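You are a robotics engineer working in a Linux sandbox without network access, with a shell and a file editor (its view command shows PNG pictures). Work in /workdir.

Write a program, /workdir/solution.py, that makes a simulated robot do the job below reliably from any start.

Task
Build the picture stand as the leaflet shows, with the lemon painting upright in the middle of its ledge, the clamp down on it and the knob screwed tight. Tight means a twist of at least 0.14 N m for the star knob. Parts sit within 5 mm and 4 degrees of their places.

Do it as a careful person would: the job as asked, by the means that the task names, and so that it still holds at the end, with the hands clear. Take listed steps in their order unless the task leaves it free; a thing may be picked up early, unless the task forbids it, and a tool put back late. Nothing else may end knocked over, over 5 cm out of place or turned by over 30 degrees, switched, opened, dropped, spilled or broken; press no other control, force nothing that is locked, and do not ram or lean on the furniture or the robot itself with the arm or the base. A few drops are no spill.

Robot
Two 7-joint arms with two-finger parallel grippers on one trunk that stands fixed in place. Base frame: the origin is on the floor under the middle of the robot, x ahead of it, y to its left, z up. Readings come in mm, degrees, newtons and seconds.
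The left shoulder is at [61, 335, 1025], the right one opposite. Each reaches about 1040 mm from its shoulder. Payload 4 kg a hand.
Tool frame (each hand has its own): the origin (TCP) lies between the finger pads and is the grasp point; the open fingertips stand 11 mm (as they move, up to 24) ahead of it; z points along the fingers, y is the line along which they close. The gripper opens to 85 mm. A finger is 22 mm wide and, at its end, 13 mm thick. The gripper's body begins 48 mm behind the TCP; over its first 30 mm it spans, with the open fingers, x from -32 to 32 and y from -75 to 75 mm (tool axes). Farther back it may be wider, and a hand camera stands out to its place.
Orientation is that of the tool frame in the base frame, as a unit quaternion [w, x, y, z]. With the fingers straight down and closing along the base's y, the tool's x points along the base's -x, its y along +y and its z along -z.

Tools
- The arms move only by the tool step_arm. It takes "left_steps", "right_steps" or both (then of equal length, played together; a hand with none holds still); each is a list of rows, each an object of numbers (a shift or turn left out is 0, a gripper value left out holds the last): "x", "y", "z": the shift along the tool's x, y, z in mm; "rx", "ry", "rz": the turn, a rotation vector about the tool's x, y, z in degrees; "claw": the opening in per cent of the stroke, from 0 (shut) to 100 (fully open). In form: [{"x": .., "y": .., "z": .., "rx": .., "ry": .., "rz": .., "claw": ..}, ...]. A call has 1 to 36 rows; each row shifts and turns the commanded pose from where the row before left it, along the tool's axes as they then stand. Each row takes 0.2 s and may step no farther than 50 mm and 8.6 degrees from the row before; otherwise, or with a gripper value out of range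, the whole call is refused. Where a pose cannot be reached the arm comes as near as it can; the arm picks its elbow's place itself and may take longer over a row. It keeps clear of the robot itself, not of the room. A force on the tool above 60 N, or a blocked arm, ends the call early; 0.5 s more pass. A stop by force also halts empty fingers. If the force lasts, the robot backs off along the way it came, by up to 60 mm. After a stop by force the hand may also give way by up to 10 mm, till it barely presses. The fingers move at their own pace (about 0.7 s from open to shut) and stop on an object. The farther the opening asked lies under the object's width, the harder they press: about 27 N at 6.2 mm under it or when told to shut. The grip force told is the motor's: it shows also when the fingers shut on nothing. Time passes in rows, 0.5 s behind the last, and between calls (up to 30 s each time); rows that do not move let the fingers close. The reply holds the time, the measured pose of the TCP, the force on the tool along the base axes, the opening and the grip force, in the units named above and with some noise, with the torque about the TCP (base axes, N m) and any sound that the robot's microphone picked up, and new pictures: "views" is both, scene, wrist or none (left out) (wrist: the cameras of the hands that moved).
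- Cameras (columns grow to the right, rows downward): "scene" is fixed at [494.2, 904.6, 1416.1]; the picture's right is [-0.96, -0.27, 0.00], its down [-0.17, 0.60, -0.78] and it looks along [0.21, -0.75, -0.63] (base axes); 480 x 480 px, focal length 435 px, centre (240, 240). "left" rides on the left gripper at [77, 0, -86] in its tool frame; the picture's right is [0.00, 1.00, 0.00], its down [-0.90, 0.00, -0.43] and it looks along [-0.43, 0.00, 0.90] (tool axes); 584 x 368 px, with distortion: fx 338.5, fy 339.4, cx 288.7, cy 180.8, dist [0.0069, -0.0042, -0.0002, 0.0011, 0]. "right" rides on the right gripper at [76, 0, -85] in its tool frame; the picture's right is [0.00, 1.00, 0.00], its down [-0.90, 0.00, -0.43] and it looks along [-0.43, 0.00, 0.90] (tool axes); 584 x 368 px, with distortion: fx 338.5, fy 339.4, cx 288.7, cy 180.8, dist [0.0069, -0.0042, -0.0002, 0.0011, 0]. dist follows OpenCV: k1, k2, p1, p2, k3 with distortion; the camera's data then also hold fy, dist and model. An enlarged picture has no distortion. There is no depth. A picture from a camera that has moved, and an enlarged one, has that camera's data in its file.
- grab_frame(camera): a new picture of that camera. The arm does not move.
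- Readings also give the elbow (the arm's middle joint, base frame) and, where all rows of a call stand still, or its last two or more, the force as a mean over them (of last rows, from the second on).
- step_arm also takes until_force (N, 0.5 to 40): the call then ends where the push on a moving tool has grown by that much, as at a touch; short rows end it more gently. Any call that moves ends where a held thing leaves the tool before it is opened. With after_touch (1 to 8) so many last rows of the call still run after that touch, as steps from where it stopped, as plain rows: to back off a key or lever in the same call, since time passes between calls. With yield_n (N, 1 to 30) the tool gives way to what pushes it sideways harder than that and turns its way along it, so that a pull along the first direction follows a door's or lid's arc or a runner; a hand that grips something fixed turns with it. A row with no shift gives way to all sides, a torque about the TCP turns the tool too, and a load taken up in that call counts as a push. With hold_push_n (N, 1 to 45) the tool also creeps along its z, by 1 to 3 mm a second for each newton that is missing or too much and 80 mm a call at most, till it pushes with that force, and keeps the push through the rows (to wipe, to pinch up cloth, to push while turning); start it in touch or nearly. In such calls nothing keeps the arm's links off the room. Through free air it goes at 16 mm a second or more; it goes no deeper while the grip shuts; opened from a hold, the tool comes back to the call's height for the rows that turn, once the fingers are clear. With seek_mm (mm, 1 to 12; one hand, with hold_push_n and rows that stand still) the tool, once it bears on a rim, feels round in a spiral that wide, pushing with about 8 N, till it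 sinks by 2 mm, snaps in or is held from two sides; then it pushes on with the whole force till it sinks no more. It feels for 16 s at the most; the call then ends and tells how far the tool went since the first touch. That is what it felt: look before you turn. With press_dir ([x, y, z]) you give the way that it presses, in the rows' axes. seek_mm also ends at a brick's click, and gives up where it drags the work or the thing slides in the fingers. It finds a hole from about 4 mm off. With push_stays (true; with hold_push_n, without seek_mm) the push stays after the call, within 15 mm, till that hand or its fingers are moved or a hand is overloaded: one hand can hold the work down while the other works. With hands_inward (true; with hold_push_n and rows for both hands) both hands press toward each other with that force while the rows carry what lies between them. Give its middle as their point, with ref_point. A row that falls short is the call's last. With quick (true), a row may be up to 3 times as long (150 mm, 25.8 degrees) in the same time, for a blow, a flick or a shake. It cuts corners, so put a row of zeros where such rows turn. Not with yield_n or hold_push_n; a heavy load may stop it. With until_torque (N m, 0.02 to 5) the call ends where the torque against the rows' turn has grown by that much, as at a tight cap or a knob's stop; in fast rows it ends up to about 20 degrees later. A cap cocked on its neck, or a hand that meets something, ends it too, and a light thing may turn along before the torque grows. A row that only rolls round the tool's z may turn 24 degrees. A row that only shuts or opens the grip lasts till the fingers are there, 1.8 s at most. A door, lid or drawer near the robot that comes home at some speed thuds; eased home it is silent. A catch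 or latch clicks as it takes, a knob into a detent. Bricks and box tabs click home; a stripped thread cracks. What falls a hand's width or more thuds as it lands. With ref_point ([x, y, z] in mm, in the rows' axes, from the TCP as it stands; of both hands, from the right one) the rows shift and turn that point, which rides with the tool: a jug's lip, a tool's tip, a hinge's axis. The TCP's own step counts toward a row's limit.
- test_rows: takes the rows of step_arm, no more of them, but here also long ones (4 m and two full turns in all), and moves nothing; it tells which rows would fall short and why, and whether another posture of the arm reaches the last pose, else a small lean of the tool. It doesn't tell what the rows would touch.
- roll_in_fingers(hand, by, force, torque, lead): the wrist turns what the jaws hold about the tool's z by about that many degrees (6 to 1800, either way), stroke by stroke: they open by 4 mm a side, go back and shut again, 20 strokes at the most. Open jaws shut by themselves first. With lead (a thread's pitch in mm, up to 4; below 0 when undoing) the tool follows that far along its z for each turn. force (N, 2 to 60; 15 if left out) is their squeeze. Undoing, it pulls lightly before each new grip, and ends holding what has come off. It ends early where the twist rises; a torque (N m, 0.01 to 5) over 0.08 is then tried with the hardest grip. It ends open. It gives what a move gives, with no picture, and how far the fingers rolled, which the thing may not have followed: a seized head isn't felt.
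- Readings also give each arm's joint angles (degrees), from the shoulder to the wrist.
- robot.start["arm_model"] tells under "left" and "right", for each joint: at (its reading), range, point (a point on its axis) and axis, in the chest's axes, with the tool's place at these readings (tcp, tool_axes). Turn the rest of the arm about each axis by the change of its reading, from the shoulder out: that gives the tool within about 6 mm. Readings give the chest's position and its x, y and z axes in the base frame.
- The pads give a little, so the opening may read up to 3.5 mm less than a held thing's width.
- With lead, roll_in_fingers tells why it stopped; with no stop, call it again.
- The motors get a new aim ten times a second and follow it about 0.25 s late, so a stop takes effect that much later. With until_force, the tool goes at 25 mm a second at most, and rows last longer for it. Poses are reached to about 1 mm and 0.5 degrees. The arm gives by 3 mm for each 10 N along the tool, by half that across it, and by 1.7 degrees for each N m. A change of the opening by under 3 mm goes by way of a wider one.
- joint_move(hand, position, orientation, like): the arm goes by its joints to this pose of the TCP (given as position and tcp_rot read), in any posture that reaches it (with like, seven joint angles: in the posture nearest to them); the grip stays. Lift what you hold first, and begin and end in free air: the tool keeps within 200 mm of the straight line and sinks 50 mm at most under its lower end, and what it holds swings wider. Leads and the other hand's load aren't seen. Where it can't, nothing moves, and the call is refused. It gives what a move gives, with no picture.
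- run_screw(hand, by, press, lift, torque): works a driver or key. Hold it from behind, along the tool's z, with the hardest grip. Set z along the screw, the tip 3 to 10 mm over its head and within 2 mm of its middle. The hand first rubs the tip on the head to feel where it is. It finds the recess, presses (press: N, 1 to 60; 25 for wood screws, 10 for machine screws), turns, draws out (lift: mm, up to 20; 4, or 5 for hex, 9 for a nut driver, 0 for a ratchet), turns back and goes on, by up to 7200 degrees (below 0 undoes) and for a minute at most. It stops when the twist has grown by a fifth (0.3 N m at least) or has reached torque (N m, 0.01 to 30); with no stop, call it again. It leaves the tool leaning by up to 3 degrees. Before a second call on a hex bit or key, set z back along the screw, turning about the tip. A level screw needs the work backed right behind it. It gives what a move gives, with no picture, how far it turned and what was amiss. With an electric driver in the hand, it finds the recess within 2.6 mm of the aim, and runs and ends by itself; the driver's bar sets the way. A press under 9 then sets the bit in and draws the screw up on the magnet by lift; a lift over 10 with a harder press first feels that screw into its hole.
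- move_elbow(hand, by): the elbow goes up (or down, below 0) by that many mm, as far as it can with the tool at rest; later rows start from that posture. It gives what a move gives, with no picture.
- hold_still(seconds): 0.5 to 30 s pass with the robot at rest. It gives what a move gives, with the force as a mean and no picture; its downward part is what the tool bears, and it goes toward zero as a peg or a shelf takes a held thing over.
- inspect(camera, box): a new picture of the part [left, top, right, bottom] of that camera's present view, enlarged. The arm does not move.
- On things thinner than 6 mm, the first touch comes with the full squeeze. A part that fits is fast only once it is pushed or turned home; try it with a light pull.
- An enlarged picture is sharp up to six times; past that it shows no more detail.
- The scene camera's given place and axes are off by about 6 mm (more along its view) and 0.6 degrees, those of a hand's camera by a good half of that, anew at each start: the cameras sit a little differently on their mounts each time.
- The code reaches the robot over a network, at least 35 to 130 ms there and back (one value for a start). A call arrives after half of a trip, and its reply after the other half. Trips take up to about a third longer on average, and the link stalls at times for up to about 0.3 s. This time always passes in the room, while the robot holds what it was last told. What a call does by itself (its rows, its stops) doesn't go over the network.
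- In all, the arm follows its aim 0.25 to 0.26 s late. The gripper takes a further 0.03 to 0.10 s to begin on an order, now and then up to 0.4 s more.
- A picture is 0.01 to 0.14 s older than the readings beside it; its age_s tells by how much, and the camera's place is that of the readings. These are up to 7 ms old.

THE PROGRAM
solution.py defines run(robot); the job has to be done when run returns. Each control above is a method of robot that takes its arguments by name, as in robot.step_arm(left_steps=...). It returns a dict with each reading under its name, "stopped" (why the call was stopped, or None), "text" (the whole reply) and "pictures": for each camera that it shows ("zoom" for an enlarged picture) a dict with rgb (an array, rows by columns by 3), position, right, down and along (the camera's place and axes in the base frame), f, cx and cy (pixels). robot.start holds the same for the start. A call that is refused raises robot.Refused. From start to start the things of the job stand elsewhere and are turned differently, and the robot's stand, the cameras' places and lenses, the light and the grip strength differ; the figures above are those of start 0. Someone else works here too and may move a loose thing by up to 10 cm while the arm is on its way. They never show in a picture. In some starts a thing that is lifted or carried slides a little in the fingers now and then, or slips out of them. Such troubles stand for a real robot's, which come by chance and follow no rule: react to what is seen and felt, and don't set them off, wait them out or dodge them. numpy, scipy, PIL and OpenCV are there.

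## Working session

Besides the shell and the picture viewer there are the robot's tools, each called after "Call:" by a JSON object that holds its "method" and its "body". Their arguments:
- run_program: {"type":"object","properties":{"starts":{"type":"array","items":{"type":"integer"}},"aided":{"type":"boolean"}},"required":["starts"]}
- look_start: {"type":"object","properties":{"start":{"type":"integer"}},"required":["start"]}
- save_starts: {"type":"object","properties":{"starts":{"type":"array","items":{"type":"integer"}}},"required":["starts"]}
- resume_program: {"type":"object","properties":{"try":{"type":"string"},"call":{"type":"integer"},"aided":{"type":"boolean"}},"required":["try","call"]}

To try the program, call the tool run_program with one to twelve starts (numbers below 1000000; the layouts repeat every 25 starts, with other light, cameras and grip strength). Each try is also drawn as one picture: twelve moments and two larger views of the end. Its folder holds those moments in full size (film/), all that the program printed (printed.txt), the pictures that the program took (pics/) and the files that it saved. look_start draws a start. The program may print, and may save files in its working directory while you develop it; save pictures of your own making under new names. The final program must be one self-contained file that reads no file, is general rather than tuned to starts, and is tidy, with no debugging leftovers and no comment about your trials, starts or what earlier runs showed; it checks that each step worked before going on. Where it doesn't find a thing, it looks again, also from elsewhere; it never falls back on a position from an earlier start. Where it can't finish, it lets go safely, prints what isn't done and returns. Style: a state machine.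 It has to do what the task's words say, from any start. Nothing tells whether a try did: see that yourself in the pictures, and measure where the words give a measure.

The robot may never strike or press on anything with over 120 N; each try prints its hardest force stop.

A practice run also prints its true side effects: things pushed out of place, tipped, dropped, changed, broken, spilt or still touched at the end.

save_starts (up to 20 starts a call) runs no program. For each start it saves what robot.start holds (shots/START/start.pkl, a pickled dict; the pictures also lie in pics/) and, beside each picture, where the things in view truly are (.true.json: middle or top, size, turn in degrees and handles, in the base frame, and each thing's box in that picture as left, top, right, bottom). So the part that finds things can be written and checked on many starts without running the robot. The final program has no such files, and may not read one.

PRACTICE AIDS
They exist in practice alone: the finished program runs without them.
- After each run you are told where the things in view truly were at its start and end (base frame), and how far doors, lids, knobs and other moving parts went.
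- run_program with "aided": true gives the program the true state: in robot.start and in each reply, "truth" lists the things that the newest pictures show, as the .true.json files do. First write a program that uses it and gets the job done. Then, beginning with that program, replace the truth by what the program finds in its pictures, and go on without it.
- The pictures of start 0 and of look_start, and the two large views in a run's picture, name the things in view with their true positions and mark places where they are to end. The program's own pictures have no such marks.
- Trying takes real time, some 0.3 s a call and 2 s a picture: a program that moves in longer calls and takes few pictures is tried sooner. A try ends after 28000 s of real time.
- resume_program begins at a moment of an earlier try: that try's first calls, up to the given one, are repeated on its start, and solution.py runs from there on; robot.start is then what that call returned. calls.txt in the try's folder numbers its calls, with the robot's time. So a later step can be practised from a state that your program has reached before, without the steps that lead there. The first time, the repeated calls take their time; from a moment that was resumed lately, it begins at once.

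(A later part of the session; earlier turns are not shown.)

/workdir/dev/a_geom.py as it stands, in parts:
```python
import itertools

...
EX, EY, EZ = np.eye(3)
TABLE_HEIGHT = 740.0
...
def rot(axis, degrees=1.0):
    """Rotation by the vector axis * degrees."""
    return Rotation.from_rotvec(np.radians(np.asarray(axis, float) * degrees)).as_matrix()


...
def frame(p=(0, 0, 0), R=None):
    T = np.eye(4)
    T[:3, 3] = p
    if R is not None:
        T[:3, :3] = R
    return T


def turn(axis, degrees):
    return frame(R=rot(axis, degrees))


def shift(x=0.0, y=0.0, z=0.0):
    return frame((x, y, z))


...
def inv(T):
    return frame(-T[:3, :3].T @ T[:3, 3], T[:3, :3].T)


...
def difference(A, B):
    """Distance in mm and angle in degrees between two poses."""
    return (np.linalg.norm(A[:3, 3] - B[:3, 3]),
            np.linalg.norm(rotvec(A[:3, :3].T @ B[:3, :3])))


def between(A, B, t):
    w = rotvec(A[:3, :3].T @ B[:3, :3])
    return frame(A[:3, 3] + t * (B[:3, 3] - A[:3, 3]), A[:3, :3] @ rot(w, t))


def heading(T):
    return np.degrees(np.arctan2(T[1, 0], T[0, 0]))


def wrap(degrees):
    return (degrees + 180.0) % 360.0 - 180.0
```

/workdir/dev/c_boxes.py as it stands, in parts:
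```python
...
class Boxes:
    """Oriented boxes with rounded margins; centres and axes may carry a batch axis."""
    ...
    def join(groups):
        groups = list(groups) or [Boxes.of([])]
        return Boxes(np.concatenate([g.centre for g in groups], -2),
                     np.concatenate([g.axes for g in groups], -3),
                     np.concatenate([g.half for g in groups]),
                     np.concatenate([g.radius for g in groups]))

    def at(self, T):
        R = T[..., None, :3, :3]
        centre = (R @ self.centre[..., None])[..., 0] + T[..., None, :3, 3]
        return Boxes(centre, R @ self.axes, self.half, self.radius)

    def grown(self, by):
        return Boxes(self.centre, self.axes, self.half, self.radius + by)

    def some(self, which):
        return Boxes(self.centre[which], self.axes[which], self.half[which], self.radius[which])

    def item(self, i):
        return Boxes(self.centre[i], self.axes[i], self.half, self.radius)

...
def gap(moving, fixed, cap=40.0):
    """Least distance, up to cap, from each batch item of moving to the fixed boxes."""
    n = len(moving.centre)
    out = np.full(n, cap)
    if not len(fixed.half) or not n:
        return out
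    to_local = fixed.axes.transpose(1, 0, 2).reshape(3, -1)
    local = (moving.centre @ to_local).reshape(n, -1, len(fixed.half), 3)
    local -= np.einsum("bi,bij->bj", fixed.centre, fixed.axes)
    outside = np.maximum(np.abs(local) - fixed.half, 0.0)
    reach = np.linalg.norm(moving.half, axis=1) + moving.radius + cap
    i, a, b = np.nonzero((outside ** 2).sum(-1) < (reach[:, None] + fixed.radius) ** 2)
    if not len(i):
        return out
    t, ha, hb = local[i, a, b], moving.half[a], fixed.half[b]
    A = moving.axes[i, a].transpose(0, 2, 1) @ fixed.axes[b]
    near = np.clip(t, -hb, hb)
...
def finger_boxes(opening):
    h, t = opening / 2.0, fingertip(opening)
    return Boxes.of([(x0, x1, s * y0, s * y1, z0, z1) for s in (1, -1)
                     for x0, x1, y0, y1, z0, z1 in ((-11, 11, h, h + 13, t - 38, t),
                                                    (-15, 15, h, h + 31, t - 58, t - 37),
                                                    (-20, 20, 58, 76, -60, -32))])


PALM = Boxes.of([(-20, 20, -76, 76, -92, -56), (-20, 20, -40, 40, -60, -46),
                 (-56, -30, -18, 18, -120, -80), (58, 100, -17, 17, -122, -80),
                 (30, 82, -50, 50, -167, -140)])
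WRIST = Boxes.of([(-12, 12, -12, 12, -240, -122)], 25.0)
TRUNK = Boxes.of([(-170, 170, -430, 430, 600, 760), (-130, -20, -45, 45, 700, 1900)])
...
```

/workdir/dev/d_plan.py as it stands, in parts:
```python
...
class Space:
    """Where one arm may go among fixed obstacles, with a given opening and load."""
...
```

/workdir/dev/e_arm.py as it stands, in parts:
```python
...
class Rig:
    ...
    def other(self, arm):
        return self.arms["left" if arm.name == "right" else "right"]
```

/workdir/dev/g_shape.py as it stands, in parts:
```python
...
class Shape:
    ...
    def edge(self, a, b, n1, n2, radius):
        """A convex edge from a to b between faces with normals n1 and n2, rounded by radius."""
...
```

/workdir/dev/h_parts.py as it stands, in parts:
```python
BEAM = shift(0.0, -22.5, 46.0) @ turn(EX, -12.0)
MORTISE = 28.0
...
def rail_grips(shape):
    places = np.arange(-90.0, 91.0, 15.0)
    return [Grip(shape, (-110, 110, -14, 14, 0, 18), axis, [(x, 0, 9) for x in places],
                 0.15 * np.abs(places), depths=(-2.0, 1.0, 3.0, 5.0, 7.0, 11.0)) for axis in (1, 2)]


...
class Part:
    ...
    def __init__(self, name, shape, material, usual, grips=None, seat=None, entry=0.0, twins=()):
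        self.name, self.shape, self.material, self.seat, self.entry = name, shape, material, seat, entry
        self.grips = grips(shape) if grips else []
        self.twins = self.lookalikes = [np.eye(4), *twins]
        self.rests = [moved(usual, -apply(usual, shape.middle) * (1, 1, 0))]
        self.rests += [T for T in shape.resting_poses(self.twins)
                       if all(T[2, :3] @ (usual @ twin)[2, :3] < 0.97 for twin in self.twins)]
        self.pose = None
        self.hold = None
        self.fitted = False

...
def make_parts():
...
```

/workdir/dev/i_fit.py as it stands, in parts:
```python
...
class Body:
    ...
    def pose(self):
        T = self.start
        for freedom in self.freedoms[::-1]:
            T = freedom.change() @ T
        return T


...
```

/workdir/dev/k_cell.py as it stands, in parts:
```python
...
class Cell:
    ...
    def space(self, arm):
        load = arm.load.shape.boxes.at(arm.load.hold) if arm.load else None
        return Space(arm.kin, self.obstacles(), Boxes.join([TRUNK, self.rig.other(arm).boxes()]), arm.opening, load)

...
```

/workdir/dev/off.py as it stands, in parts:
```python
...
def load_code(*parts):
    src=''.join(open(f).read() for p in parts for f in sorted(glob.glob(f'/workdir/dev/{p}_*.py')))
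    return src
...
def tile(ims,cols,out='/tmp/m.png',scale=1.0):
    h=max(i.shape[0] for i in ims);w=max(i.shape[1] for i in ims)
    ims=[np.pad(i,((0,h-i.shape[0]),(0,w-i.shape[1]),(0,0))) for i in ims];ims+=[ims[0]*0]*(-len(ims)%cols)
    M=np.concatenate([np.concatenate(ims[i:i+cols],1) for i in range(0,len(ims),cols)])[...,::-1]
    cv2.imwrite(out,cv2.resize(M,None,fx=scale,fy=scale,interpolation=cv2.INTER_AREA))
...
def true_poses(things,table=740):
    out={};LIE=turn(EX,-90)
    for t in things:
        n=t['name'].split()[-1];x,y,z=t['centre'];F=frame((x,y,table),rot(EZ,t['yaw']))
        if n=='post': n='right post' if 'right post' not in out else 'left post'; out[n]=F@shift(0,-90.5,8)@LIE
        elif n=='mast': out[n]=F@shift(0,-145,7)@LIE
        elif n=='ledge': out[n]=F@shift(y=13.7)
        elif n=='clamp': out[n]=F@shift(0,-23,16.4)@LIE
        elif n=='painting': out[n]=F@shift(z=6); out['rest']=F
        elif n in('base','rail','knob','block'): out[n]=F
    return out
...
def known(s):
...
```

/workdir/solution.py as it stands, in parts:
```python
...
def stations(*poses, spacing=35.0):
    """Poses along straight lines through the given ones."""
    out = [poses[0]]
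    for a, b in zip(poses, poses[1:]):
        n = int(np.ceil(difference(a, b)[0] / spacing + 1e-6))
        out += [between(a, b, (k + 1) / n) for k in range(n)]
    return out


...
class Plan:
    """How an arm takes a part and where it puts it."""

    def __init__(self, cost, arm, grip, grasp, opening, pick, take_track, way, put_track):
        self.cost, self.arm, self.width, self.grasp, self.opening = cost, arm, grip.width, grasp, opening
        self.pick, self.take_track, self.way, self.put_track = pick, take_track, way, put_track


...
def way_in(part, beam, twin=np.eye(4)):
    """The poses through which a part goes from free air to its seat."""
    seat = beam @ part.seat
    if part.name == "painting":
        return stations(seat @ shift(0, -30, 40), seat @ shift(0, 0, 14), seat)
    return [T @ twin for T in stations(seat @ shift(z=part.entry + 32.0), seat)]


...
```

```bash
cd /workdir; cat > dev/l_grasp.py <<'EOF'
# ----------------------------------------------------------- grasp planning

HOVER = 70.0
LIFT = 70.0
SLACK = 14.0


def raised(T, height):
    T = T.copy()
    T[..., 2, 3] += height
    return T


def stations(*poses, spacing=35.0):
    """Poses along straight lines through the given ones."""
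    out = [poses[0]]
    for a, b in zip(poses, poses[1:]):
        n = int(np.ceil(difference(a, b)[0] / spacing + 1e-6))
        out += [between(a, b, (k + 1) / n) for k in range(n)]
    return out


def taking(pose, grasps):
    """Tool paths that come along the fingers to a part and, in their last two steps, lift it."""
    tool = pose @ grasps
    return np.stack([tool @ shift(z=-HOVER), tool @ shift(z=-HOVER / 2), tool,
                     raised(tool, LIFT / 2), raised(tool, LIFT)], 1)


def tipping(painting, angle, grasps):
    """Tool paths that reach slantwise over the painting, tip it in line with the fingers and draw it out."""
    side = np.sign(angle)
    foot, top = shift(0.0, -35.0 * side, -6.0), shift(0.0, 8.6 * side, 160.0)

    def tipped(share):
        return painting @ foot @ turn(EX, share * angle) @ inv(foot)

    def astride(share):
        slant = top @ turn(EX, (1.0 - share) * (angle + 8.0 * side)) @ inv(top)
        return tipped(share) @ slant @ shift(0.0, -14.0 * side * (1.0 - share), -8.0 * (1.0 - share ** 3)) @ grasps

    return np.stack([astride(0.0) @ shift(z=-back) for back in (55.0, 30.0)]
                    + [astride(share) for share in (0.0, 0.4, 0.75, 1.0)]
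                    + [tipped(1.0) @ shift(z=z) @ grasps for z in (25.0, 50.0)], 1)


def putting(way, grasps):
    """Tool paths that carry a part along its way and, in their last two steps, draw back."""
    tool = way[-1] @ grasps
    return np.stack([T @ grasps for T in way] + [tool @ shift(z=-25.0), tool @ shift(z=-60.0)], 1)


def in_its_rest(part, pose):
    return part.name == "painting" and pose[2, 2] > 0.99 and abs(pose[2, 3] - TABLE_HEIGHT - 6.0) < 3.0


def takings(part, pose):
    """The manners of taking a part at a pose, each with its cost."""
    if in_its_rest(part, pose):
        side = 1.0 if pose[0, 1] > 0 else -1.0
        return [(partial(tipping, pose, side * angle), 1.2 * angle) for angle in (0, 8, 14, 20, 26, 32, 38)]
    return [(partial(taking, pose), 0.0)]


def reach_costs(kin, paths):
    """What the arm's stretch along each tool path costs; infinite beyond its reach."""
    wrist = paths[..., :3, 3] - kin.hand * paths[..., :3, 2]
    stretch = np.linalg.norm(wrist - kin.shoulder, axis=-1) / (kin.upper + kin.fore)
    most, least = stretch.max(-1), stretch.min(-1)
    return np.where((most < 0.988) & (least > 0.38),
                    250.0 * np.maximum(most - 0.92, 0.0) + 150.0 * np.maximum(0.5 - least, 0.0), np.inf)


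def working_hand(width, opening):
    return Boxes.join([finger_boxes(opening), finger_boxes(width), PALM.grown(2.0), WRIST.grown(2.0)])


def height_over_table(hand, T):
    extent = np.abs(T[:, 2, :3]) @ hand.half.T + hand.radius
    return (T[:, 2, :3] @ hand.centre.T - extent).min(1) + T[:, 2, 3] - TABLE_HEIGHT


class Choices:
    """The free tool paths for some grasps of one grip, in any of several manners."""

    def __init__(self, space, grip, manners, grasps, opening):
        self.space = space
        self.paths = np.concatenate([make(grip.poses[grasps]) for make, _ in manners])
        self.grasp = np.tile(grasps, len(manners))
        self.manner = np.repeat(np.arange(len(manners)), len(grasps))
        self.cost = np.array([cost for _, cost in manners])[self.manner] + reach_costs(space.kin, self.paths)
        self.keep(np.isfinite(self.cost))
        hand, room = working_hand(grip.width, opening), np.full(len(self.cost), 8.0)
        for k in np.roll(np.arange(self.paths.shape[1]), 3):
            above = height_over_table(hand, self.paths[:, k]) > 1.8
            self.keep(above)
            room = np.minimum(room[above], gap(hand.at(self.paths[:, k]), space.above_table, 8.0))
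            self.keep(room > 2.0)
            room = room[room > 2.0]
        self.cost += 4.0 * (8.0 - room)

    def keep(self, which):
        self.paths, self.grasp, self.manner, self.cost = (
            v[which] for v in (self.paths, self.grasp, self.manner, self.cost))

    def least_costs(self, count):
        least = np.full(count, np.inf)
        np.minimum.at(least, self.grasp, self.cost)
        return least

    def tracks(self, grasps, onward=None):
        """For each grasp that the arm can follow: (cost, row, joint track), close to the onward tracks."""
        rows = [np.flatnonzero(self.grasp == g) for g in grasps]
        rows = np.array([r for group in rows for r in group[np.argsort(self.cost[group])[:3]]], int)
        near = np.array([onward[g][2][0] for g in self.grasp[rows]]) if onward else None
        best = {}
        for i, cost, track in self.space.tracks(self.paths[rows], near):
            grasp, cost = self.grasp[rows[i]], cost + self.cost[rows[i]]
            if cost < best.get(grasp, (np.inf,))[0]:
                best[grasp] = cost, rows[i], track
        return best


@dataclass
class Plan:
    """How an arm takes a part and where it puts it."""

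    cost: float
    arm: Arm
    part: Part
    width: float
    opening: float
    grasp: np.ndarray
    take_path: np.ndarray
    take_track: np.ndarray
    way: list
    put_track: np.ndarray
    fits: bool = False


def plan_move(arm, space, part, pose, ways, slack=SLACK, bias=None, limit=np.inf):
    """The cheapest plan to take the part at the pose and carry it along one of the ways, each with a cost."""
    best = None
    for grip in part.grips:
        costs = grip.cost if bias is None else grip.cost + bias(grip)
        opening = min(85.0, grip.width + (40.0 if in_its_rest(part, pose) else slack))
        take = Choices(space, grip, takings(part, pose), np.flatnonzero(costs < limit), opening)
        lower = costs + take.least_costs(len(costs))
        put = Choices(space, grip, [(partial(putting, way), cost) for way, cost in ways],
                      np.flatnonzero(lower < limit), min(85.0, grip.width + SLACK))
        lower += put.least_costs(len(costs))
        order = np.argsort(lower)[:400]
        for batch in np.split(order, np.arange(16, len(order), 16)):
            batch = batch[lower[batch] + 6.0 < limit]
            if not len(batch):
                break
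            puts = put.tracks(batch)
            for g, (cost, row, track) in take.tracks(puts, puts).items():
                cost += costs[g] + puts[g][0]
                if cost < limit:
                    limit = cost
                    best = Plan(cost, arm, part, grip.width, opening, grip.poses[g], take.paths[row], track,
                                ways[put.manner[puts[g][1]]][0], puts[g][2])
    return best


def way_in(part, beam, twin):
    """The poses through which a part goes from free air to its seat."""
    seat = beam @ part.seat
    if part.name == "painting":
        return stations(seat @ shift(0, -30, 40), seat @ shift(0, -4, 30), seat)
    return [T @ twin for T in stations(seat @ shift(z=part.entry + 32.0), seat)]


def way_down(pose):
    return stations(raised(pose, LIFT - 1.0), pose)


def along_the_stud(grip):
    """Bars all grasps of the knob but those that it can be turned in."""
    return np.where(grip.poses[:, 2, 2] < -0.99, 0.0, np.inf)


class Planner:
    """Chooses the stand's site and the moves that bring each part to it."""

    def __init__(self, cell):
        self.cell, self.parts, self.room = cell, cell.parts, cell.room

    def move(self, part, pose, ways, bias=None):
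        """The best plan of either arm, or None."""
        obstacles, best = self.cell.obstacles(part), None
        arms = sorted(self.cell.arms, key=lambda arm: np.linalg.norm(arm.kin.shoulder - pose[:3, 3]))
        for slack in (SLACK, SLACK / 2):
            for arm in arms:
                best = plan_move(arm, Space(arm.kin, obstacles, TRUNK), part, pose, ways, slack, bias,
                                 best.cost if best else 220.0) or best
            if best:
                break
        return best

    def ways_in(self, part):
        beam = self.parts["base"].pose @ BEAM
        return [(way_in(part, beam, twin), 0.0) for twin in part.twins]

    def fitting(self, part, pose):
        """A plan that takes the part at the pose straight to its seat, or None."""
        plan = self.move(part, pose, self.ways_in(part), along_the_stud if part.name == "knob" else None)
        if plan:
            plan.fits = True
        return plan
EOF
sed -i 's/^import itertools$/import itertools\nfrom dataclasses import dataclass\nfrom functools import partial/' dev/a_geom.py
cat > /tmp/t7.py <<'EOF'
exec(open('/workdir/dev/off.py').read()); exec(load_code(*'abcdefghijkl'))
np.set_printoptions(precision=0,suppress=True,linewidth=190)
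yaw=float(sys.argv[1]); bx=float(sys.argv[2])
for s in map(int,sys.argv[3:]):
    c=known(s); P=c.parts; pl=Planner(c)
    P['base'].pose=frame((bx,P['mast'].pose[1,3]-185,740),rot(EZ,yaw)); beam=P['base'].pose@BEAM; out=[]; t=time.time()
    for n in ['mast','right post','left post','ledge','rail','painting','clamp','knob']:
        p=P[n]; q=pl.fitting(p,p.pose)
        out.append(f'{n[:5]} '+('----' if q is None else f'{q.arm.name[0]}{q.cost:3.0f}'))
        p.pose=beam@p.seat
    print(s,P['base'].pose[:2,3],*out,round(time.time()-t),flush=True)
EOF
(python3 /tmp/t7.py -90 610 0 1 2 3 4 5 6 7 8 9 10 11 > /tmp/a.txt &  python3 /tmp/t7.py -90 640 0 1 2 3 4 5 6 7 8 9 10 11 > /tmp/b.txt; wait); cat /tmp/a.txt /tmp/b.txt
```

```text
0 [610.  52.] mast l 57 right l 19 left  l 58 ledge l 15 rail l 43 paint r 48 clamp r 14 knob ---- 5
1 [610.  88.] mast l 53 right l 19 left  l 71 ledge l 15 rail l 46 paint r 66 clamp r 11 knob r 26 5
2 [610.  81.] mast l 67 right l 19 left  l 67 ledge ---- rail l 52 paint l 77 clamp ---- knob r 25 7
3 [610. -88.] mast l 19 right l 19 left  l 19 ledge ---- rail l 54 paint r103 clamp r 36 knob ---- 2
4 [610. 118.] mast l 77 right l 30 left  ---- ledge l 17 rail l 68 paint r 76 clamp r 11 knob r 25 5
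5 [610.  18.] mast l 57 right l 31 left  l 48 ledge ---- rail l 44 paint l104 clamp ---- knob ---- 4
6 [610. 108.] mast l 73 right l 38 left  ---- ledge l 17 rail l 44 paint l111 clamp r 33 knob r 27 5
7 [610. 150.] mast ---- right l 35 left  ---- ledge l 18 rail l 51 paint r 49 clamp r  8 knob r 30 5
8 [610.  62.] mast l 58 right l 19 left  l 61 ledge ---- rail l 44 paint r 60 clamp r 10 knob r 25 4
9 [610.  85.] mast l 63 right l 19 left  l 68 ledge ---- rail l 40 paint l 69 clamp r 43 knob r 44 4
10 [610.  65.] mast l 56 right l 19 left  l 61 ledge l 40 rail l 44 paint r 63 clamp l  9 knob r 26 5
11 [610. -50.] mast l 47 right l 21 left  l 30 ledge ---- rail l 61 paint r 68 clamp r 80 knob r 48 3
0 [640.  52.] mast l 51 right l 19 left  l 49 ledge l 15 rail ---- paint r 48 clamp r 14 knob ---- 5
1 [640.  88.] mast l 46 right l 19 left  l 56 ledge l 14 rail ---- paint l 86 clamp r 10 knob r 26 5
2 [640.  81.] mast l 60 right l 19 left  l 55 ledge ---- rail ---- paint l 84 clamp ---- knob r 25 5
3 [640. -88.] mast l 19 right l 18 left  l 19 ledge ---- rail ---- paint r120 clamp r 45 knob r 78 2
4 [640. 118.] mast l 70 right l 27 left  l 61 ledge l 15 rail ---- paint r100 clamp r 10 knob r 24 5
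5 [640.  18.] mast l 53 right l 31 left  l 37 ledge ---- rail ---- paint l100 clamp ---- knob r 28 3
6 [640. 108.] mast l 70 right l 36 left  l 59 ledge l 15 rail ---- paint l120 clamp r 33 knob r 27 4
7 [640. 150.] mast l 81 right l 26 left  l 71 ledge l 17 rail ---- paint r 51 clamp r  8 knob r 30 5
8 [640.  62.] mast l 52 right l 19 left  l 50 ledge ---- rail ---- paint r 60 clamp r 10 knob r 25 3
9 [640.  85.] mast l 56 right l 19 left  l 55 ledge ---- rail ---- paint l 71 clamp r 43 knob r 44 4
10 [640.  65.] mast l 49 right l 19 left  l 51 ledge l 37 rail ---- paint r 81 clamp l 13 knob r 25 6
11 [640. -50.] mast l 47 right l 21 left  l 24 ledge ---- rail ---- paint r 78 clamp r 73 knob r 42 3
```

```bash
cd /workdir; cat > /tmp/t10.py <<'EOF'
exec(open('/workdir/dev/off.py').read()); exec(load_code(*'abcdefghijkl'))
np.set_printoptions(precision=1,suppress=True,linewidth=190)
from collections import Counter
s=int(sys.argv[1]); name=sys.argv[2]; bx=float(sys.argv[3]); yaw=float(sys.argv[4])
c=known(s); P=c.parts; pl=Planner(c)
P['base'].pose=frame((bx,P['mast'].pose[1,3]-185,740),rot(EZ,yaw)); beam=P['base'].pose@BEAM
for n in ['mast','right post','left post','ledge','rail','painting','clamp','knob']:
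    if n==name: break
    P[n].pose=beam@P[n].seat
p=P[name]
def desc(grip,gs): return dict(Counter(tuple(int(v) for v in np.round(grip.poses[g][:3,2]*10))+(int(np.sign(np.round(grip.poses[g][2,0],2))),) for g in gs))
for arm in c.arms:
    sp=Space(arm.kin,c.obstacles(p),TRUNK)
    for grip in p.grips:
        al=np.arange(len(grip.cost))
        take=Choices(sp,grip,takings(p,p.pose),al,grip.width+14); put=Choices(sp,grip,[(partial(putting,w),0) for w,_ in pl.ways_in(p)],al,grip.width+14)
        both=np.intersect1d(take.grasp,put.grasp)
        print(arm.name,grip.width,len(al),'\n take',desc(grip,set(take.grasp)),'\n put',desc(grip,set(put.grasp)),'\n both',desc(grip,both))
        if len(both): print(' tracks put',desc(grip,put.tracks(both)),'take',desc(grip,take.tracks(both)))
EOF
python3 /tmp/t10.py 0 rail 640 -90 | head -12; python3 /tmp/t10.py 8 ledge 610 -90
```

```text
left 28.0 2612 
 take {(7, 0, -7, -1): 8, (7, 0, -7, 1): 13, (5, 0, -9, -1): 26, (5, 0, -9, 1): 26, (3, 0, -10, -1): 39, (3, 0, -10, 1): 39, (0, 0, -10, 0): 130, (-3, 0, -10, 1): 27, (-3, 0, -10, -1): 27, (-5, 0, -9, 1): 6, (-5, 0, -9, -1): 6} 
 put {(-7, 0, -7, 1): 10, (-7, 0, -7, -1): 11, (-9, 0, -5, 1): 37, (-9, 0, -5, -1): 40, (-10, 0, -3, 1): 20, (-10, 0, -3, -1): 20, (10, 0, 3, -1): 20, (10, 0, 3, 1): 20, (10, 0, 0, -1): 20, (10, 0, 0, 1): 20, (10, 0, -3, -1): 20, (10, 0, -3, 1): 20, (9, 0, -5, -1): 40, (9, 0, -5, 1): 37, (-7, 0, 7, 1): 11, (-7, 0, 7, -1): 10, (7, 0, -7, -1): 11, (7, 0, -7, 1): 10, (7, 0, 7, -1): 10, (7, 0, 7, 1): 11, (9, 0, 5, -1): 37, (-10, 0, 0, 1): 20, (-9, 0, 5, 1): 40, (-10, 0, 0, -1): 20, (9, 0, 5, 1): 40, (-10, 0, 3, 1): 20, (-10, 0, 3, -1): 20, (-9, 0, 5, -1): 37} 
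 both {}
left 18.0 2504 
 take {} 
 put {(3, -10, 0, 0): 72, (5, -9, 0, 0): 58, (7, -7, 0, 0): 33, (5, 9, 0, 0): 58, (3, 10, 0, 0): 72, (0, 10, 0, 0): 72, (-3, 10, 0, 0): 72, (-5, 9, 0, 0): 58, (-7, 7, 0, 0): 33, (-7, -7, 0, 0): 33, (-5, -9, 0, 0): 58, (-3, -10, 0, 0): 72, (0, -10, 0, 0): 72, (7, 7, 0, 0): 33, (9, 5, 0, 0): 4, (9, -5, 0, 0): 4, (-9, 5, 0, 0): 4, (-9, -5, 0, 0): 4} 
 both {}
right 28.0 2612 
 take {} 
 put {(-9, 0, -5, 1): 37, (-9, 0, -5, -1): 40, (-10, 0, -3, 1): 20, (-10, 0, -3, -1): 20, (-10, 0, 0, 1): 20, (-10, 0, 0, -1): 20, (-10, 0, 3, 1): 20, (-10, 0, 3, -1): 20, (10, 0, 0, -1): 20, (10, 0, 0, 1): 20, (10, 0, -3, -1): 20, (10, 0, -3, 1): 20, (9, 0, -5, -1): 40, (9, 0, -5, 1): 37, (9, 0, 5, -1): 37, (10, 0, 3, -1): 20, (10, 0, 3, 1): 20, (-9, 0, 5, 1): 40, (9, 0, 5, 1): 40, (-9, 0, 5, -1): 37} 
 both {}
left 52.0 608 
 take {(0, -9, -5, 1): 22, (0, -7, -7, -1): 22, (0, -7, -7, 1): 22, (0, -5, -9, -1): 22, (0, -5, -9, 1): 22, (0, -3, -10, -1): 21, (0, -3, -10, 1): 21} 
 put {(0, 7, -7, -1): 18, (0, 9, -5, 1): 15, (0, 9, -5, -1): 15, (0, 10, -3, 1): 3, (0, 10, -3, -1): 3} 
 both {}
left 34.8 1014 
 take {(0, 0, -10, 0): 12, (-3, 0, -10, 1): 3, (-3, 0, -10, -1): 3} 
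 put {} 
 both {}
left 21.0 624 
 take {} 
 put {} 
 both {}
right 52.0 608 
 take {(0, -5, -9, -1): 20, (0, -5, -9, 1): 20, (0, -3, -10, -1): 21, (0, -3, -10, 1): 21, (0, 0, -10, 0): 42, (0, 3, -10, 1): 19, (0, 3, -10, -1): 19, (0, 5, -9, 1): 15, (0, 5, -9, -1): 15} 
 put {(0, 7, -7, -1): 18, (0, 9, -5, 1): 15, (0, 9, -5, -1): 15, (0, 10, -3, 1): 3, (0, 10, -3, -1): 3} 
 both {}
right 34.8 1014 
 take {(-3, 0, -10, 1): 6, (0, 0, -10, 0): 20, (-3, 0, -10, -1): 6, (3, 0, -10, -1): 5, (3, 0, -10, 1): 5} 
 put {} 
 both {}
right 21.0 624 
 take {} 
 put {} 
 both {}
```

```bash
cd /workdir; python3 - <<'EOF'
p='/workdir/dev/h_parts.py'; s=open(p).read()
s=s.replace("depths=(-2.0, 1.0, 3.0, 5.0, 7.0, 11.0))","depths=(-6.0, -2.0, 1.0, 3.5, 6.0, 11.0))")
open(p,'w').write(s)
EOF
python3 /tmp/t10.py 0 rail 640 -90 | head -5 | cut -c1-400
(python3 /tmp/t7.py -90 640 0 1 2 3 4 5 6 7 8 9 10 11 > /tmp/a.txt &  python3 /tmp/t7.py -97 650 0 1 2 3 4 5 6 7 8 9 10 11 > /tmp/b.txt; wait); cat /tmp/a.txt /tmp/b.txt
```

```text
left 28.0 2376 
 take {(0, 0, -10, 0): 104, (9, 0, -5, 1): 7, (7, 0, -7, -1): 17, (7, 0, -7, 1): 26, (5, 0, -9, -1): 26, (5, 0, -9, 1): 26, (3, 0, -10, -1): 39, (3, 0, -10, 1): 39, (-3, 0, -10, 1): 27, (-3, 0, -10, -1): 27, (-5, 0, -9, 1): 6, (-5, 0, -9, -1): 6} 
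 put {(-7, 0, -7, 1): 9, (7, 0, 7, -1): 9, (-7, 0, -7, -1): 10, (-9, 0, -5, 1): 38, (-9, 0, -5, -1): 40, (-10, 0, -3, 1): 21, (10, 0, 3, -1): 21, (10, 0, 3, 1): 21, (10, 0, 0, -1): 21, (10, 0, 0, 1): 21, (10, 0, -3, -1): 21, (10, 0, -3, 1): 21, (9, 0, -5, -1): 40, (9, 0, -5, 1): 38, (-9, 0, 5, 1): 40, (-9, 0, 5, -1): 38, (7, 0, -7, -1): 10, (-7, 0, 7, 1): 10, (-7, 0, 7, -1): 9, (7, 0, -7, 1): 9, (
 both {(9, 0, -5, 1): 7}
 tracks put {(9, 0, -5, 1): 7} take {(9, 0, -5, 1): 7}
0 [640.  52.] mast l 51 right l 19 left  l 49 ledge l 15 rail l 29 paint r 48 clamp r 14 knob ---- 4
1 [640.  88.] mast l 46 right l 19 left  l 56 ledge l 14 rail l 52 paint l 86 clamp r 10 knob r 26 5
2 [640.  81.] mast l 60 right l 19 left  l 55 ledge ---- rail l 60 paint l 84 clamp ---- knob r 25 4
3 [640. -88.] mast l 19 right l 18 left  l 19 ledge ---- rail l 35 paint r120 clamp r 45 knob r 78 2
4 [640. 118.] mast l 70 right l 27 left  l 61 ledge l 15 rail ---- paint r100 clamp r 10 knob r 24 4
5 [640.  18.] mast l 53 right l 31 left  l 37 ledge ---- rail r 34 paint l100 clamp ---- knob r 28 3
6 [640. 108.] mast l 70 right l 36 left  l 59 ledge l 15 rail l 37 paint l120 clamp r 33 knob r 27 4
7 [640. 150.] mast l 81 right l 26 left  l 71 ledge l 17 rail l 41 paint r 51 clamp r  8 knob r 30 5
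8 [640.  62.] mast l 52 right l 19 left  l 50 ledge ---- rail l 46 paint r 60 clamp r 10 knob r 25 3
9 [640.  85.] mast l 56 right l 19 left  l 55 ledge ---- rail l 33 paint l 71 clamp r 43 knob r 44 4
10 [640.  65.] mast l 49 right l 19 left  l 51 ledge l 37 rail r 37 paint r 81 clamp l 13 knob r 25 5
11 [640. -50.] mast l 47 right l 21 left  l 24 ledge ---- rail l 62 paint r 78 clamp r 73 knob r 42 4
0 [650.  52.] mast l 62 right l 19 left  l 51 ledge l 17 rail ---- paint r 48 clamp r 14 knob ---- 4
1 [650.  88.] mast l 54 right l 25 left  l 55 ledge l 16 rail ---- paint r 71 clamp r 10 knob r 27 5
2 [650.  81.] mast l 70 right l 23 left  l 54 ledge ---- rail ---- paint l113 clamp ---- knob r 27 4
3 [650. -88.] mast l 19 right l 19 left  l 21 ledge ---- rail ---- paint r113 clamp ---- knob r 44 2
4 [650. 118.] mast l 93 right l 35 left  l 60 ledge l 17 rail ---- paint r 81 clamp r 10 knob r 26 4
5 [650.  18.] mast l 61 right l 31 left  l 41 ledge ---- rail r 26 paint l118 clamp ---- knob r 28 3
6 [650. 108.] mast l 82 right l 46 left  l 59 ledge l 17 rail ---- paint l160 clamp r 34 knob r 28 3
7 [650. 150.] mast ---- right l 40 left  l 62 ledge l 19 rail ---- paint r 49 clamp r  7 knob r 30 4
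8 [650.  62.] mast l 65 right l 19 left  l 52 ledge ---- rail ---- paint r 60 clamp r 10 knob r 25 3
9 [650.  85.] mast l 66 right l 25 left  l 54 ledge ---- rail ---- paint l 91 clamp r 43 knob r 46 4
10 [650.  65.] mast l 66 right l 19 left  l 51 ledge l 39 rail r 30 paint r 66 clamp l 45 knob r 24 5
11 [650. -50.] mast ---- right l 21 left  l 27 ledge ---- rail ---- paint r 68 clamp r 67 knob r 26 3
```

```bash
cd /workdir; python3 - <<'EOF'
p='/workdir/dev/c_boxes.py'; s=open(p).read()
s=s.replace('''    if not len(fixed.half) or not n:
        return out
''','''    if not len(fixed.half) or not n:
        return out
    if n > 600:
        return np.concatenate([gap(moving.item(slice(i, i + 600)), fixed, cap) for i in range(0, n, 600)])
''')
open(p,'w').write(s)
p='/workdir/dev/h_parts.py'; s=open(p).read()
s=s.replace('''BEAM = shift(''','''ORDER = ("mast", "right post", "left post", "ledge", "rail", "painting", "clamp", "knob")
BEAM = shift(''')
open(p,'w').write(s)
p='/workdir/dev/a_geom.py'; s=open(p).read()
s=s.replace("from dataclasses","from contextlib import contextmanager\nfrom dataclasses"); open(p,'w').write(s)
p='/workdir/dev/l_grasp.py'; s=open(p).read()
s+='''
    @contextmanager
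    def imagining(self, site, part):
        """The table as it will be when the part's turn comes, with the stand at the site."""
        poses = {name: other.pose for name, other in self.parts.items()}
        self.parts["base"].pose = site
        for name in ORDER[:ORDER.index(part.name)]:
            if not self.parts[name].fitted:
                self.parts[name].pose = site @ BEAM @ self.parts[name].seat
        try:
            yield
        finally:
            for name, pose in poses.items():
                self.parts[name].pose = pose

    def room_at(self, part, poses, things):
        """The room around the part at each pose; none where it would reach over the table's edge."""
        boxes = part.shape.boxes.at(poses)
        nearest = (boxes.centre[..., 0] - (np.abs(boxes.axes[..., 0, :]) * boxes.half).sum(-1)).min(1)
        return np.minimum(gap(boxes, things, 60.0), 3.0 * (nearest - self.room.front))

    def spots(self, part, site, rests):
        """Free places to lay the part down, as (pose, cost), the handiest first."""
        walls = self.room.boxes()
        things = Boxes.join([walls.some(walls.centre[:, 2] > TABLE_HEIGHT), self.cell.things(part),
                             self.parts["base"].shape.boxes.at(site).grown(20.0)])
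        xy = np.mgrid[self.room.front + 40.0:800.0:30.0, self.room.wall + 120.0:640.0:35.0].reshape(2, -1).T
        found = []
        for rest, yaw in itertools.product(rests, np.arange(0.0, 180.0 if part.name == "rail" else 360.0, 30.0)):
            poses = np.tile(frame((0, 0, self.room.table), rot(EZ, yaw)) @ rest, (len(xy), 1, 1))
            poses[:, :2, 3] += xy
            room = self.room_at(part, poses, things)
            for side in (1.0, -1.0):
                cost = np.hypot(0.2 * (xy[:, 0] - 610.0), 0.08 * (xy[:, 1] - site[1, 3] - side * 300.0))
                cost = np.where((room > 24.0) & (side * (xy[:, 1] - site[1, 3]) > 0), cost + 0.6 * (60.0 - room), np.inf)
                if np.isfinite(cost.min()):
                    found.append((poses[cost.argmin()], cost.min()))
        return sorted(found, key=lambda spot: spot[1])

    def good_spots(self, part, site, spots):
        """Those of the spots from which the part can be fitted, with the cost of that added."""
        for pose, cost in spots:
            with self.imagining(site, part):
                plan = self.fitting(part, pose)
            if plan:
                yield pose, cost + plan.cost

    def relay(self, part, site):
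        """A plan that lays the part down where it can be fitted from, or else one move nearer to that."""
        def to(spots, pose):
            return self.move(part, pose, [(way_down(T), 0.5 * cost) for T, cost in spots]) if spots else None

        good = list(self.good_spots(part, site, self.spots(part, site, part.layings[:1])))
        plan = to(good, part.pose)
        if plan or not to([(part.pose, 0.0)], part.pose):
            return plan
        for spot in self.spots(part, site, part.layings):
            leg = to([spot], part.pose)
            if leg and (any(self.good_spots(part, site, [spot])) or to(good, spot[0])):
                return leg
            plan = plan or leg
        return plan

    def sites(self):
        """Places for the stand, facing the robot, as (pose, cost, parts in the way)."""
        base, ys = self.parts["base"], np.arange(self.room.wall + 440.0, 170.0, 4.0)
        loose = [self.parts[name] for name in ORDER if name != "painting"]
        kept = self.cell.things(base, *loose)
        if abs(wrap(heading(base.pose) + 90.0)) < 15.0 and 590.0 < base.pose[0, 3] < 670.0:
            yield base.pose, 0.0, []
        for x, yaw in SITES:
            poses = np.array([frame((max(x, self.room.front + 90.0), y, self.room.table), rot(EZ, yaw)) for y in ys])
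            boxes = base.shape.boxes.at(poses)
            rooms = np.array([gap(boxes, part.boxes(), 35.0) for part in loose])
            cost = 0.1 * np.abs(ys - 30.0) + np.where(rooms < 7.0, 150.0, 0.05 * (35.0 - rooms) ** 2).sum(0)
            best = np.where(gap(boxes, kept) > 20.0, cost, 1e4).argmin()
            yield poses[best], 60.0 + cost[best], [part for part, room in zip(loose, rooms[:, best]) if room < 7.0]

    def choose_site(self):
        """The best site, and the parts that have to be laid elsewhere before the stand is built there."""
        base, best = self.parts["base"], (np.inf, None, None)
        for site, cost, awkward in self.sites():
            if site is not base.pose and not self.move(base, base.pose, [(way_down(site), 0.0)]):
                cost += 500.0
            for part in (self.parts[name] for name in ORDER):
                if cost >= best[0]:
                    break
                with self.imagining(site, part):
                    plan = part not in awkward and self.fitting(part, part.pose)
                    if not (plan or part in awkward or self.move(part, part.pose, [(way_down(part.pose), 0.0)])):
                        awkward.append(part)
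                    spots = [] if plan or part.name == "painting" else self.spots(part, site, part.layings[:1])
                cost += plan.cost if plan else 200.0 if any(self.good_spots(part, site, spots)) else 2000.0
            print("site", site[:2, 3].round(), round(heading(site)), round(cost), [p.name for p in awkward])  # DEV
            if cost < best[0]:
                best = cost, site, awkward
        return best[1:]
'''
s=s.replace("SLACK = 14.0\n","SLACK = 14.0\nSITES = ((630.0, -90.0), (612.0, -90.0), (625.0, -83.0), (645.0, -87.0), (618.0, -97.0))\n")
open(p,'w').write(s)
p='/workdir/dev/h_parts.py'; s=open(p).read()
s=s.replace("        self.pose = None\n        self.hold","        self.layings = self.rests\n        self.pose = None\n        self.hold")
open(p,'w').write(s)
EOF
cat > /tmp/t11.py <<'EOF'
exec(open('/workdir/dev/off.py').read()); exec(load_code(*'abcdefghijkl'))
np.set_printoptions(precision=0,suppress=True,linewidth=190)
for s in map(int,sys.argv[1:]):
    c=known(s); P=c.parts; pl=Planner(c); t=time.time()
    site,awk=pl.choose_site(); out=[f'{time.time()-t:.0f}s']
    def relay(p):
        q=pl.relay(p,site)
        if q is None: out.append(f'[{p.name} NO RELAY]'); return False
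        p.pose=q.way[-1]; out.append(f'[{p.name}->{q.arm.name[0]}{q.cost:.0f} {p.pose[:2,3]}]'); return True
    for p in awk: relay(p)
    q=pl.move(P['base'],P['base'].pose,[(way_down(site),0)]); out.append('base '+('----' if q is None else f'{q.arm.name[0]}{q.cost:.0f}'))
    P['base'].pose=site
    for n in ORDER:
        p=P[n]
        for k in range(3):
            q=pl.fitting(p,p.pose)
            if q or not relay(p): break
        out.append(f'{n[:5]} '+('----' if q is None else f'{q.arm.name[0]}{q.cost:.0f}'))
        p.pose=site@BEAM@p.seat; p.fitted=True
    print('==',s,site[:2,3],round(heading(site)),*out,round(time.time()-t),flush=True)
EOF
export OPENBLAS_NUM_THREADS=1; (python3 /tmp/t11.py 0 1 2 3 4 5 > /tmp/a.txt 2>&1 &  python3 /tmp/t11.py 6 7 8 9 10 11 > /tmp/b.txt 2>&1; wait); cat /tmp/a.txt /tmp/b.txt
python3 - <<'EOF'
exec(open('/workdir/dev/off.py').read()); exec(load_code(*'abcdefgh'))
for n,p in make_parts().items(): print(n,[tuple(np.round(T[2,:3],2).tolist()) for T in p.rests])
EOF
```

```text
site [630.  63.] -90 542 []
site [612.  63.] -90 545 []
site [625.  59.] -83 538 ['knob']
site [645.  63.] -87 530 []
site [618.  63.] -97 600 []
== 0 [645.  63.] -87 28s base l5 mast l52 right l19 left  l43 ledge l15 rail l24 paint r50 clamp r14 [knob->r51 [ 616. -208.]] knob r25 43
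site [630.  75.] -90 350 []
site [612.  75.] -90 347 []
site [625.  67.] -83 310 []
site [645.  75.] -87 334 []
site [618.  83.] -97 369 []
== 1 [625.  67.] -83 35s base l4 mast l21 right l19 left  l47 ledge l10 rail l34 paint l78 clamp r10 knob r26 43
site [630.  51.] -90 721 ['clamp']
site [612.  51.] -90 725 []
site [625.  63.] -83 691 ['clamp']
site [645.  55.] -87 703 ['clamp']
site [618.  47.] -97 732 []
== 2 [625.  63.] -83 43s [clamp NO RELAY] base r8 mast l20 right l19 left  l46 [ledge->l16 [616. 351.]] ledge l19 rail l40 paint l77 [clamp NO RELAY] clamp ---- knob r26 97
site [630. -73.] -90 588 []
site [624. -73.] -90 585 []
site [625. -65.] -83 759 []
site [645. -69.] -87 2393 ['painting']
site [624. -73.] -97 586 []
== 3 [624. -73.] -90 28s base r5 mast l39 right l19 left  l20 [ledge->r19 [ 664. -532.]] ledge r13 rail l24 paint r111 clamp r28 knob r52 47
site [636.  96.] -99 490 []
site [630.  83.] -90 404 []
site [612.  83.] -90 391 []
site [625.  83.] -83 377 []
site [645.  83.] -87 380 []
site [618.  91.] -97 452 []
== 4 [625.  83.] -83 34s base l4 mast l27 right l25 left  l51 ledge l12 rail l56 paint l105 clamp r10 knob r26 41
site [657.   0.] -90 689 ['clamp']
site [630.   3.] -90 725 ['clamp']
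site [612.  15.] -90 738 ['clamp']
site [625.   7.] -83 713 ['clamp']
site [645.  15.] -87 708 ['clamp']
site [618.  -5.] -97 771 ['clamp']
== 5 [657.   0.] -90 37s [clamp->r19 [ 634. -450.]] base r3 mast l53 right l31 left  l29 [ledge->r21 [ 598. -337.]] ledge l11 rail r46 paint l106 clamp r10 knob r25 67
site [630.  71.] -90 409 []
site [624.  67.] -90 406 []
site [625.  63.] -83 369 []
site [645.  75.] -87 389 []
site [624.  71.] -97 394 []
== 6 [625.  63.] -83 25s base l5 mast l20 right l36 left  l46 ledge l11 rail l20 paint l109 clamp r36 knob r27 31
site [630. 151.] -90 554 []
site [612. 151.] -90 570 []
site [625. 151.] -83 429 []
site [645. 151.] -87 419 []
site [618. 151.] -97 529 []
== 7 [645. 151.] -87 30s base r7 mast l75 right l22 left  l63 ledge l17 rail l33 paint r61 clamp r8 knob r28 36
site [630.  47.] -90 495 []
site [612.  47.] -90 502 []
site [625.  51.] -83 482 []
site [645.  51.] -87 479 []
site [618.  39.] -97 498 []
== 8 [645.  51.] -87 29s base r8 mast l24 right l19 left  l40 [ledge->l13 [616. 334.]] ledge l14 rail l39 paint r62 clamp r10 knob r25 47
site [630.  99.] -90 621 []
site [624.  99.] -90 623 []
site [625.  95.] -83 614 []
site [645.  99.] -87 606 []
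site [624.  95.] -97 606 []
== 9 [645.  99.] -87 33s base l6 mast l61 right l19 left  l54 [ledge->r18 [ 618. -230.]] ledge l13 rail l28 paint l67 clamp r44 knob r44 54
site [628.  52.] -92 277 []
site [630.  55.] -90 308 []
site [612.  55.] -90 306 []
site [625.  55.] -83 301 []
site [645.  55.] -87 303 []
site [618.  51.] -97 323 []
== 10 [628.  52.] -92 35s base l3 mast l35 right l19 left  l55 ledge l37 rail r31 paint r65 clamp l10 knob r26 42
site [649. -91.] -92 554 []
site [630. -85.] -90 603 []
site [612. -81.] -90 598 []
site [625. -85.] -83 568 []
site [645. -85.] -87 564 []
site [618. -69.] -97 573 []
== 11 [649. -91.] -92 33s base r3 mast l18 right l21 left  l19 [ledge->r17 [ 616. -532.]] ledge r12 rail l91 paint r78 clamp r79 knob r48 52
base [(0.0, 0.0, 1.0), (-0.0, -0.09, -1.0), (-0.0, 1.0, 0.0), (-0.0, -1.0, -0.0)]
mast [(0.0, -1.0, 0.0), (1.0, 0.0, 0.0)]
right post [(0.0, -1.0, 0.0), (1.0, 0.0, 0.0)]
left post [(0.0, -1.0, 0.0), (1.0, 0.0, 0.0)]
ledge [(0.0, 0.0, 1.0), (-0.0, 0.45, -0.9), (-0.0, 1.0, -0.0), (-0.0, -1.0, 0.0)]
rail [(0.0, 0.0, 1.0), (-0.0, 1.0, -0.0)]
painting [(0.0, 0.0, 1.0), (-0.0, -1.0, 0.0), (-0.0, 1.0, -0.0)]
clamp [(0.0, -1.0, 0.0), (1.0, 0.0, 0.0), (-1.0, 0.0, 0.0), (0.0, 0.87, -0.5), (-0.0, -0.16, 0.99), (0.0, 0.0, -1.0)]
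knob [(0.0, 0.0, 1.0), (0.0, 0.0, -1.0), (0.87, 0.5, -0.0)]
rest [(0.0, 0.0, 1.0), (-0.0, -0.0, -1.0), (0.0, 1.0, -0.0), (1.0, -0.0, 0.0)]
block [(0.0, 0.0, 1.0), (0.0, 0.0, -1.0), (1.0, 0.0, 0.0)]
```

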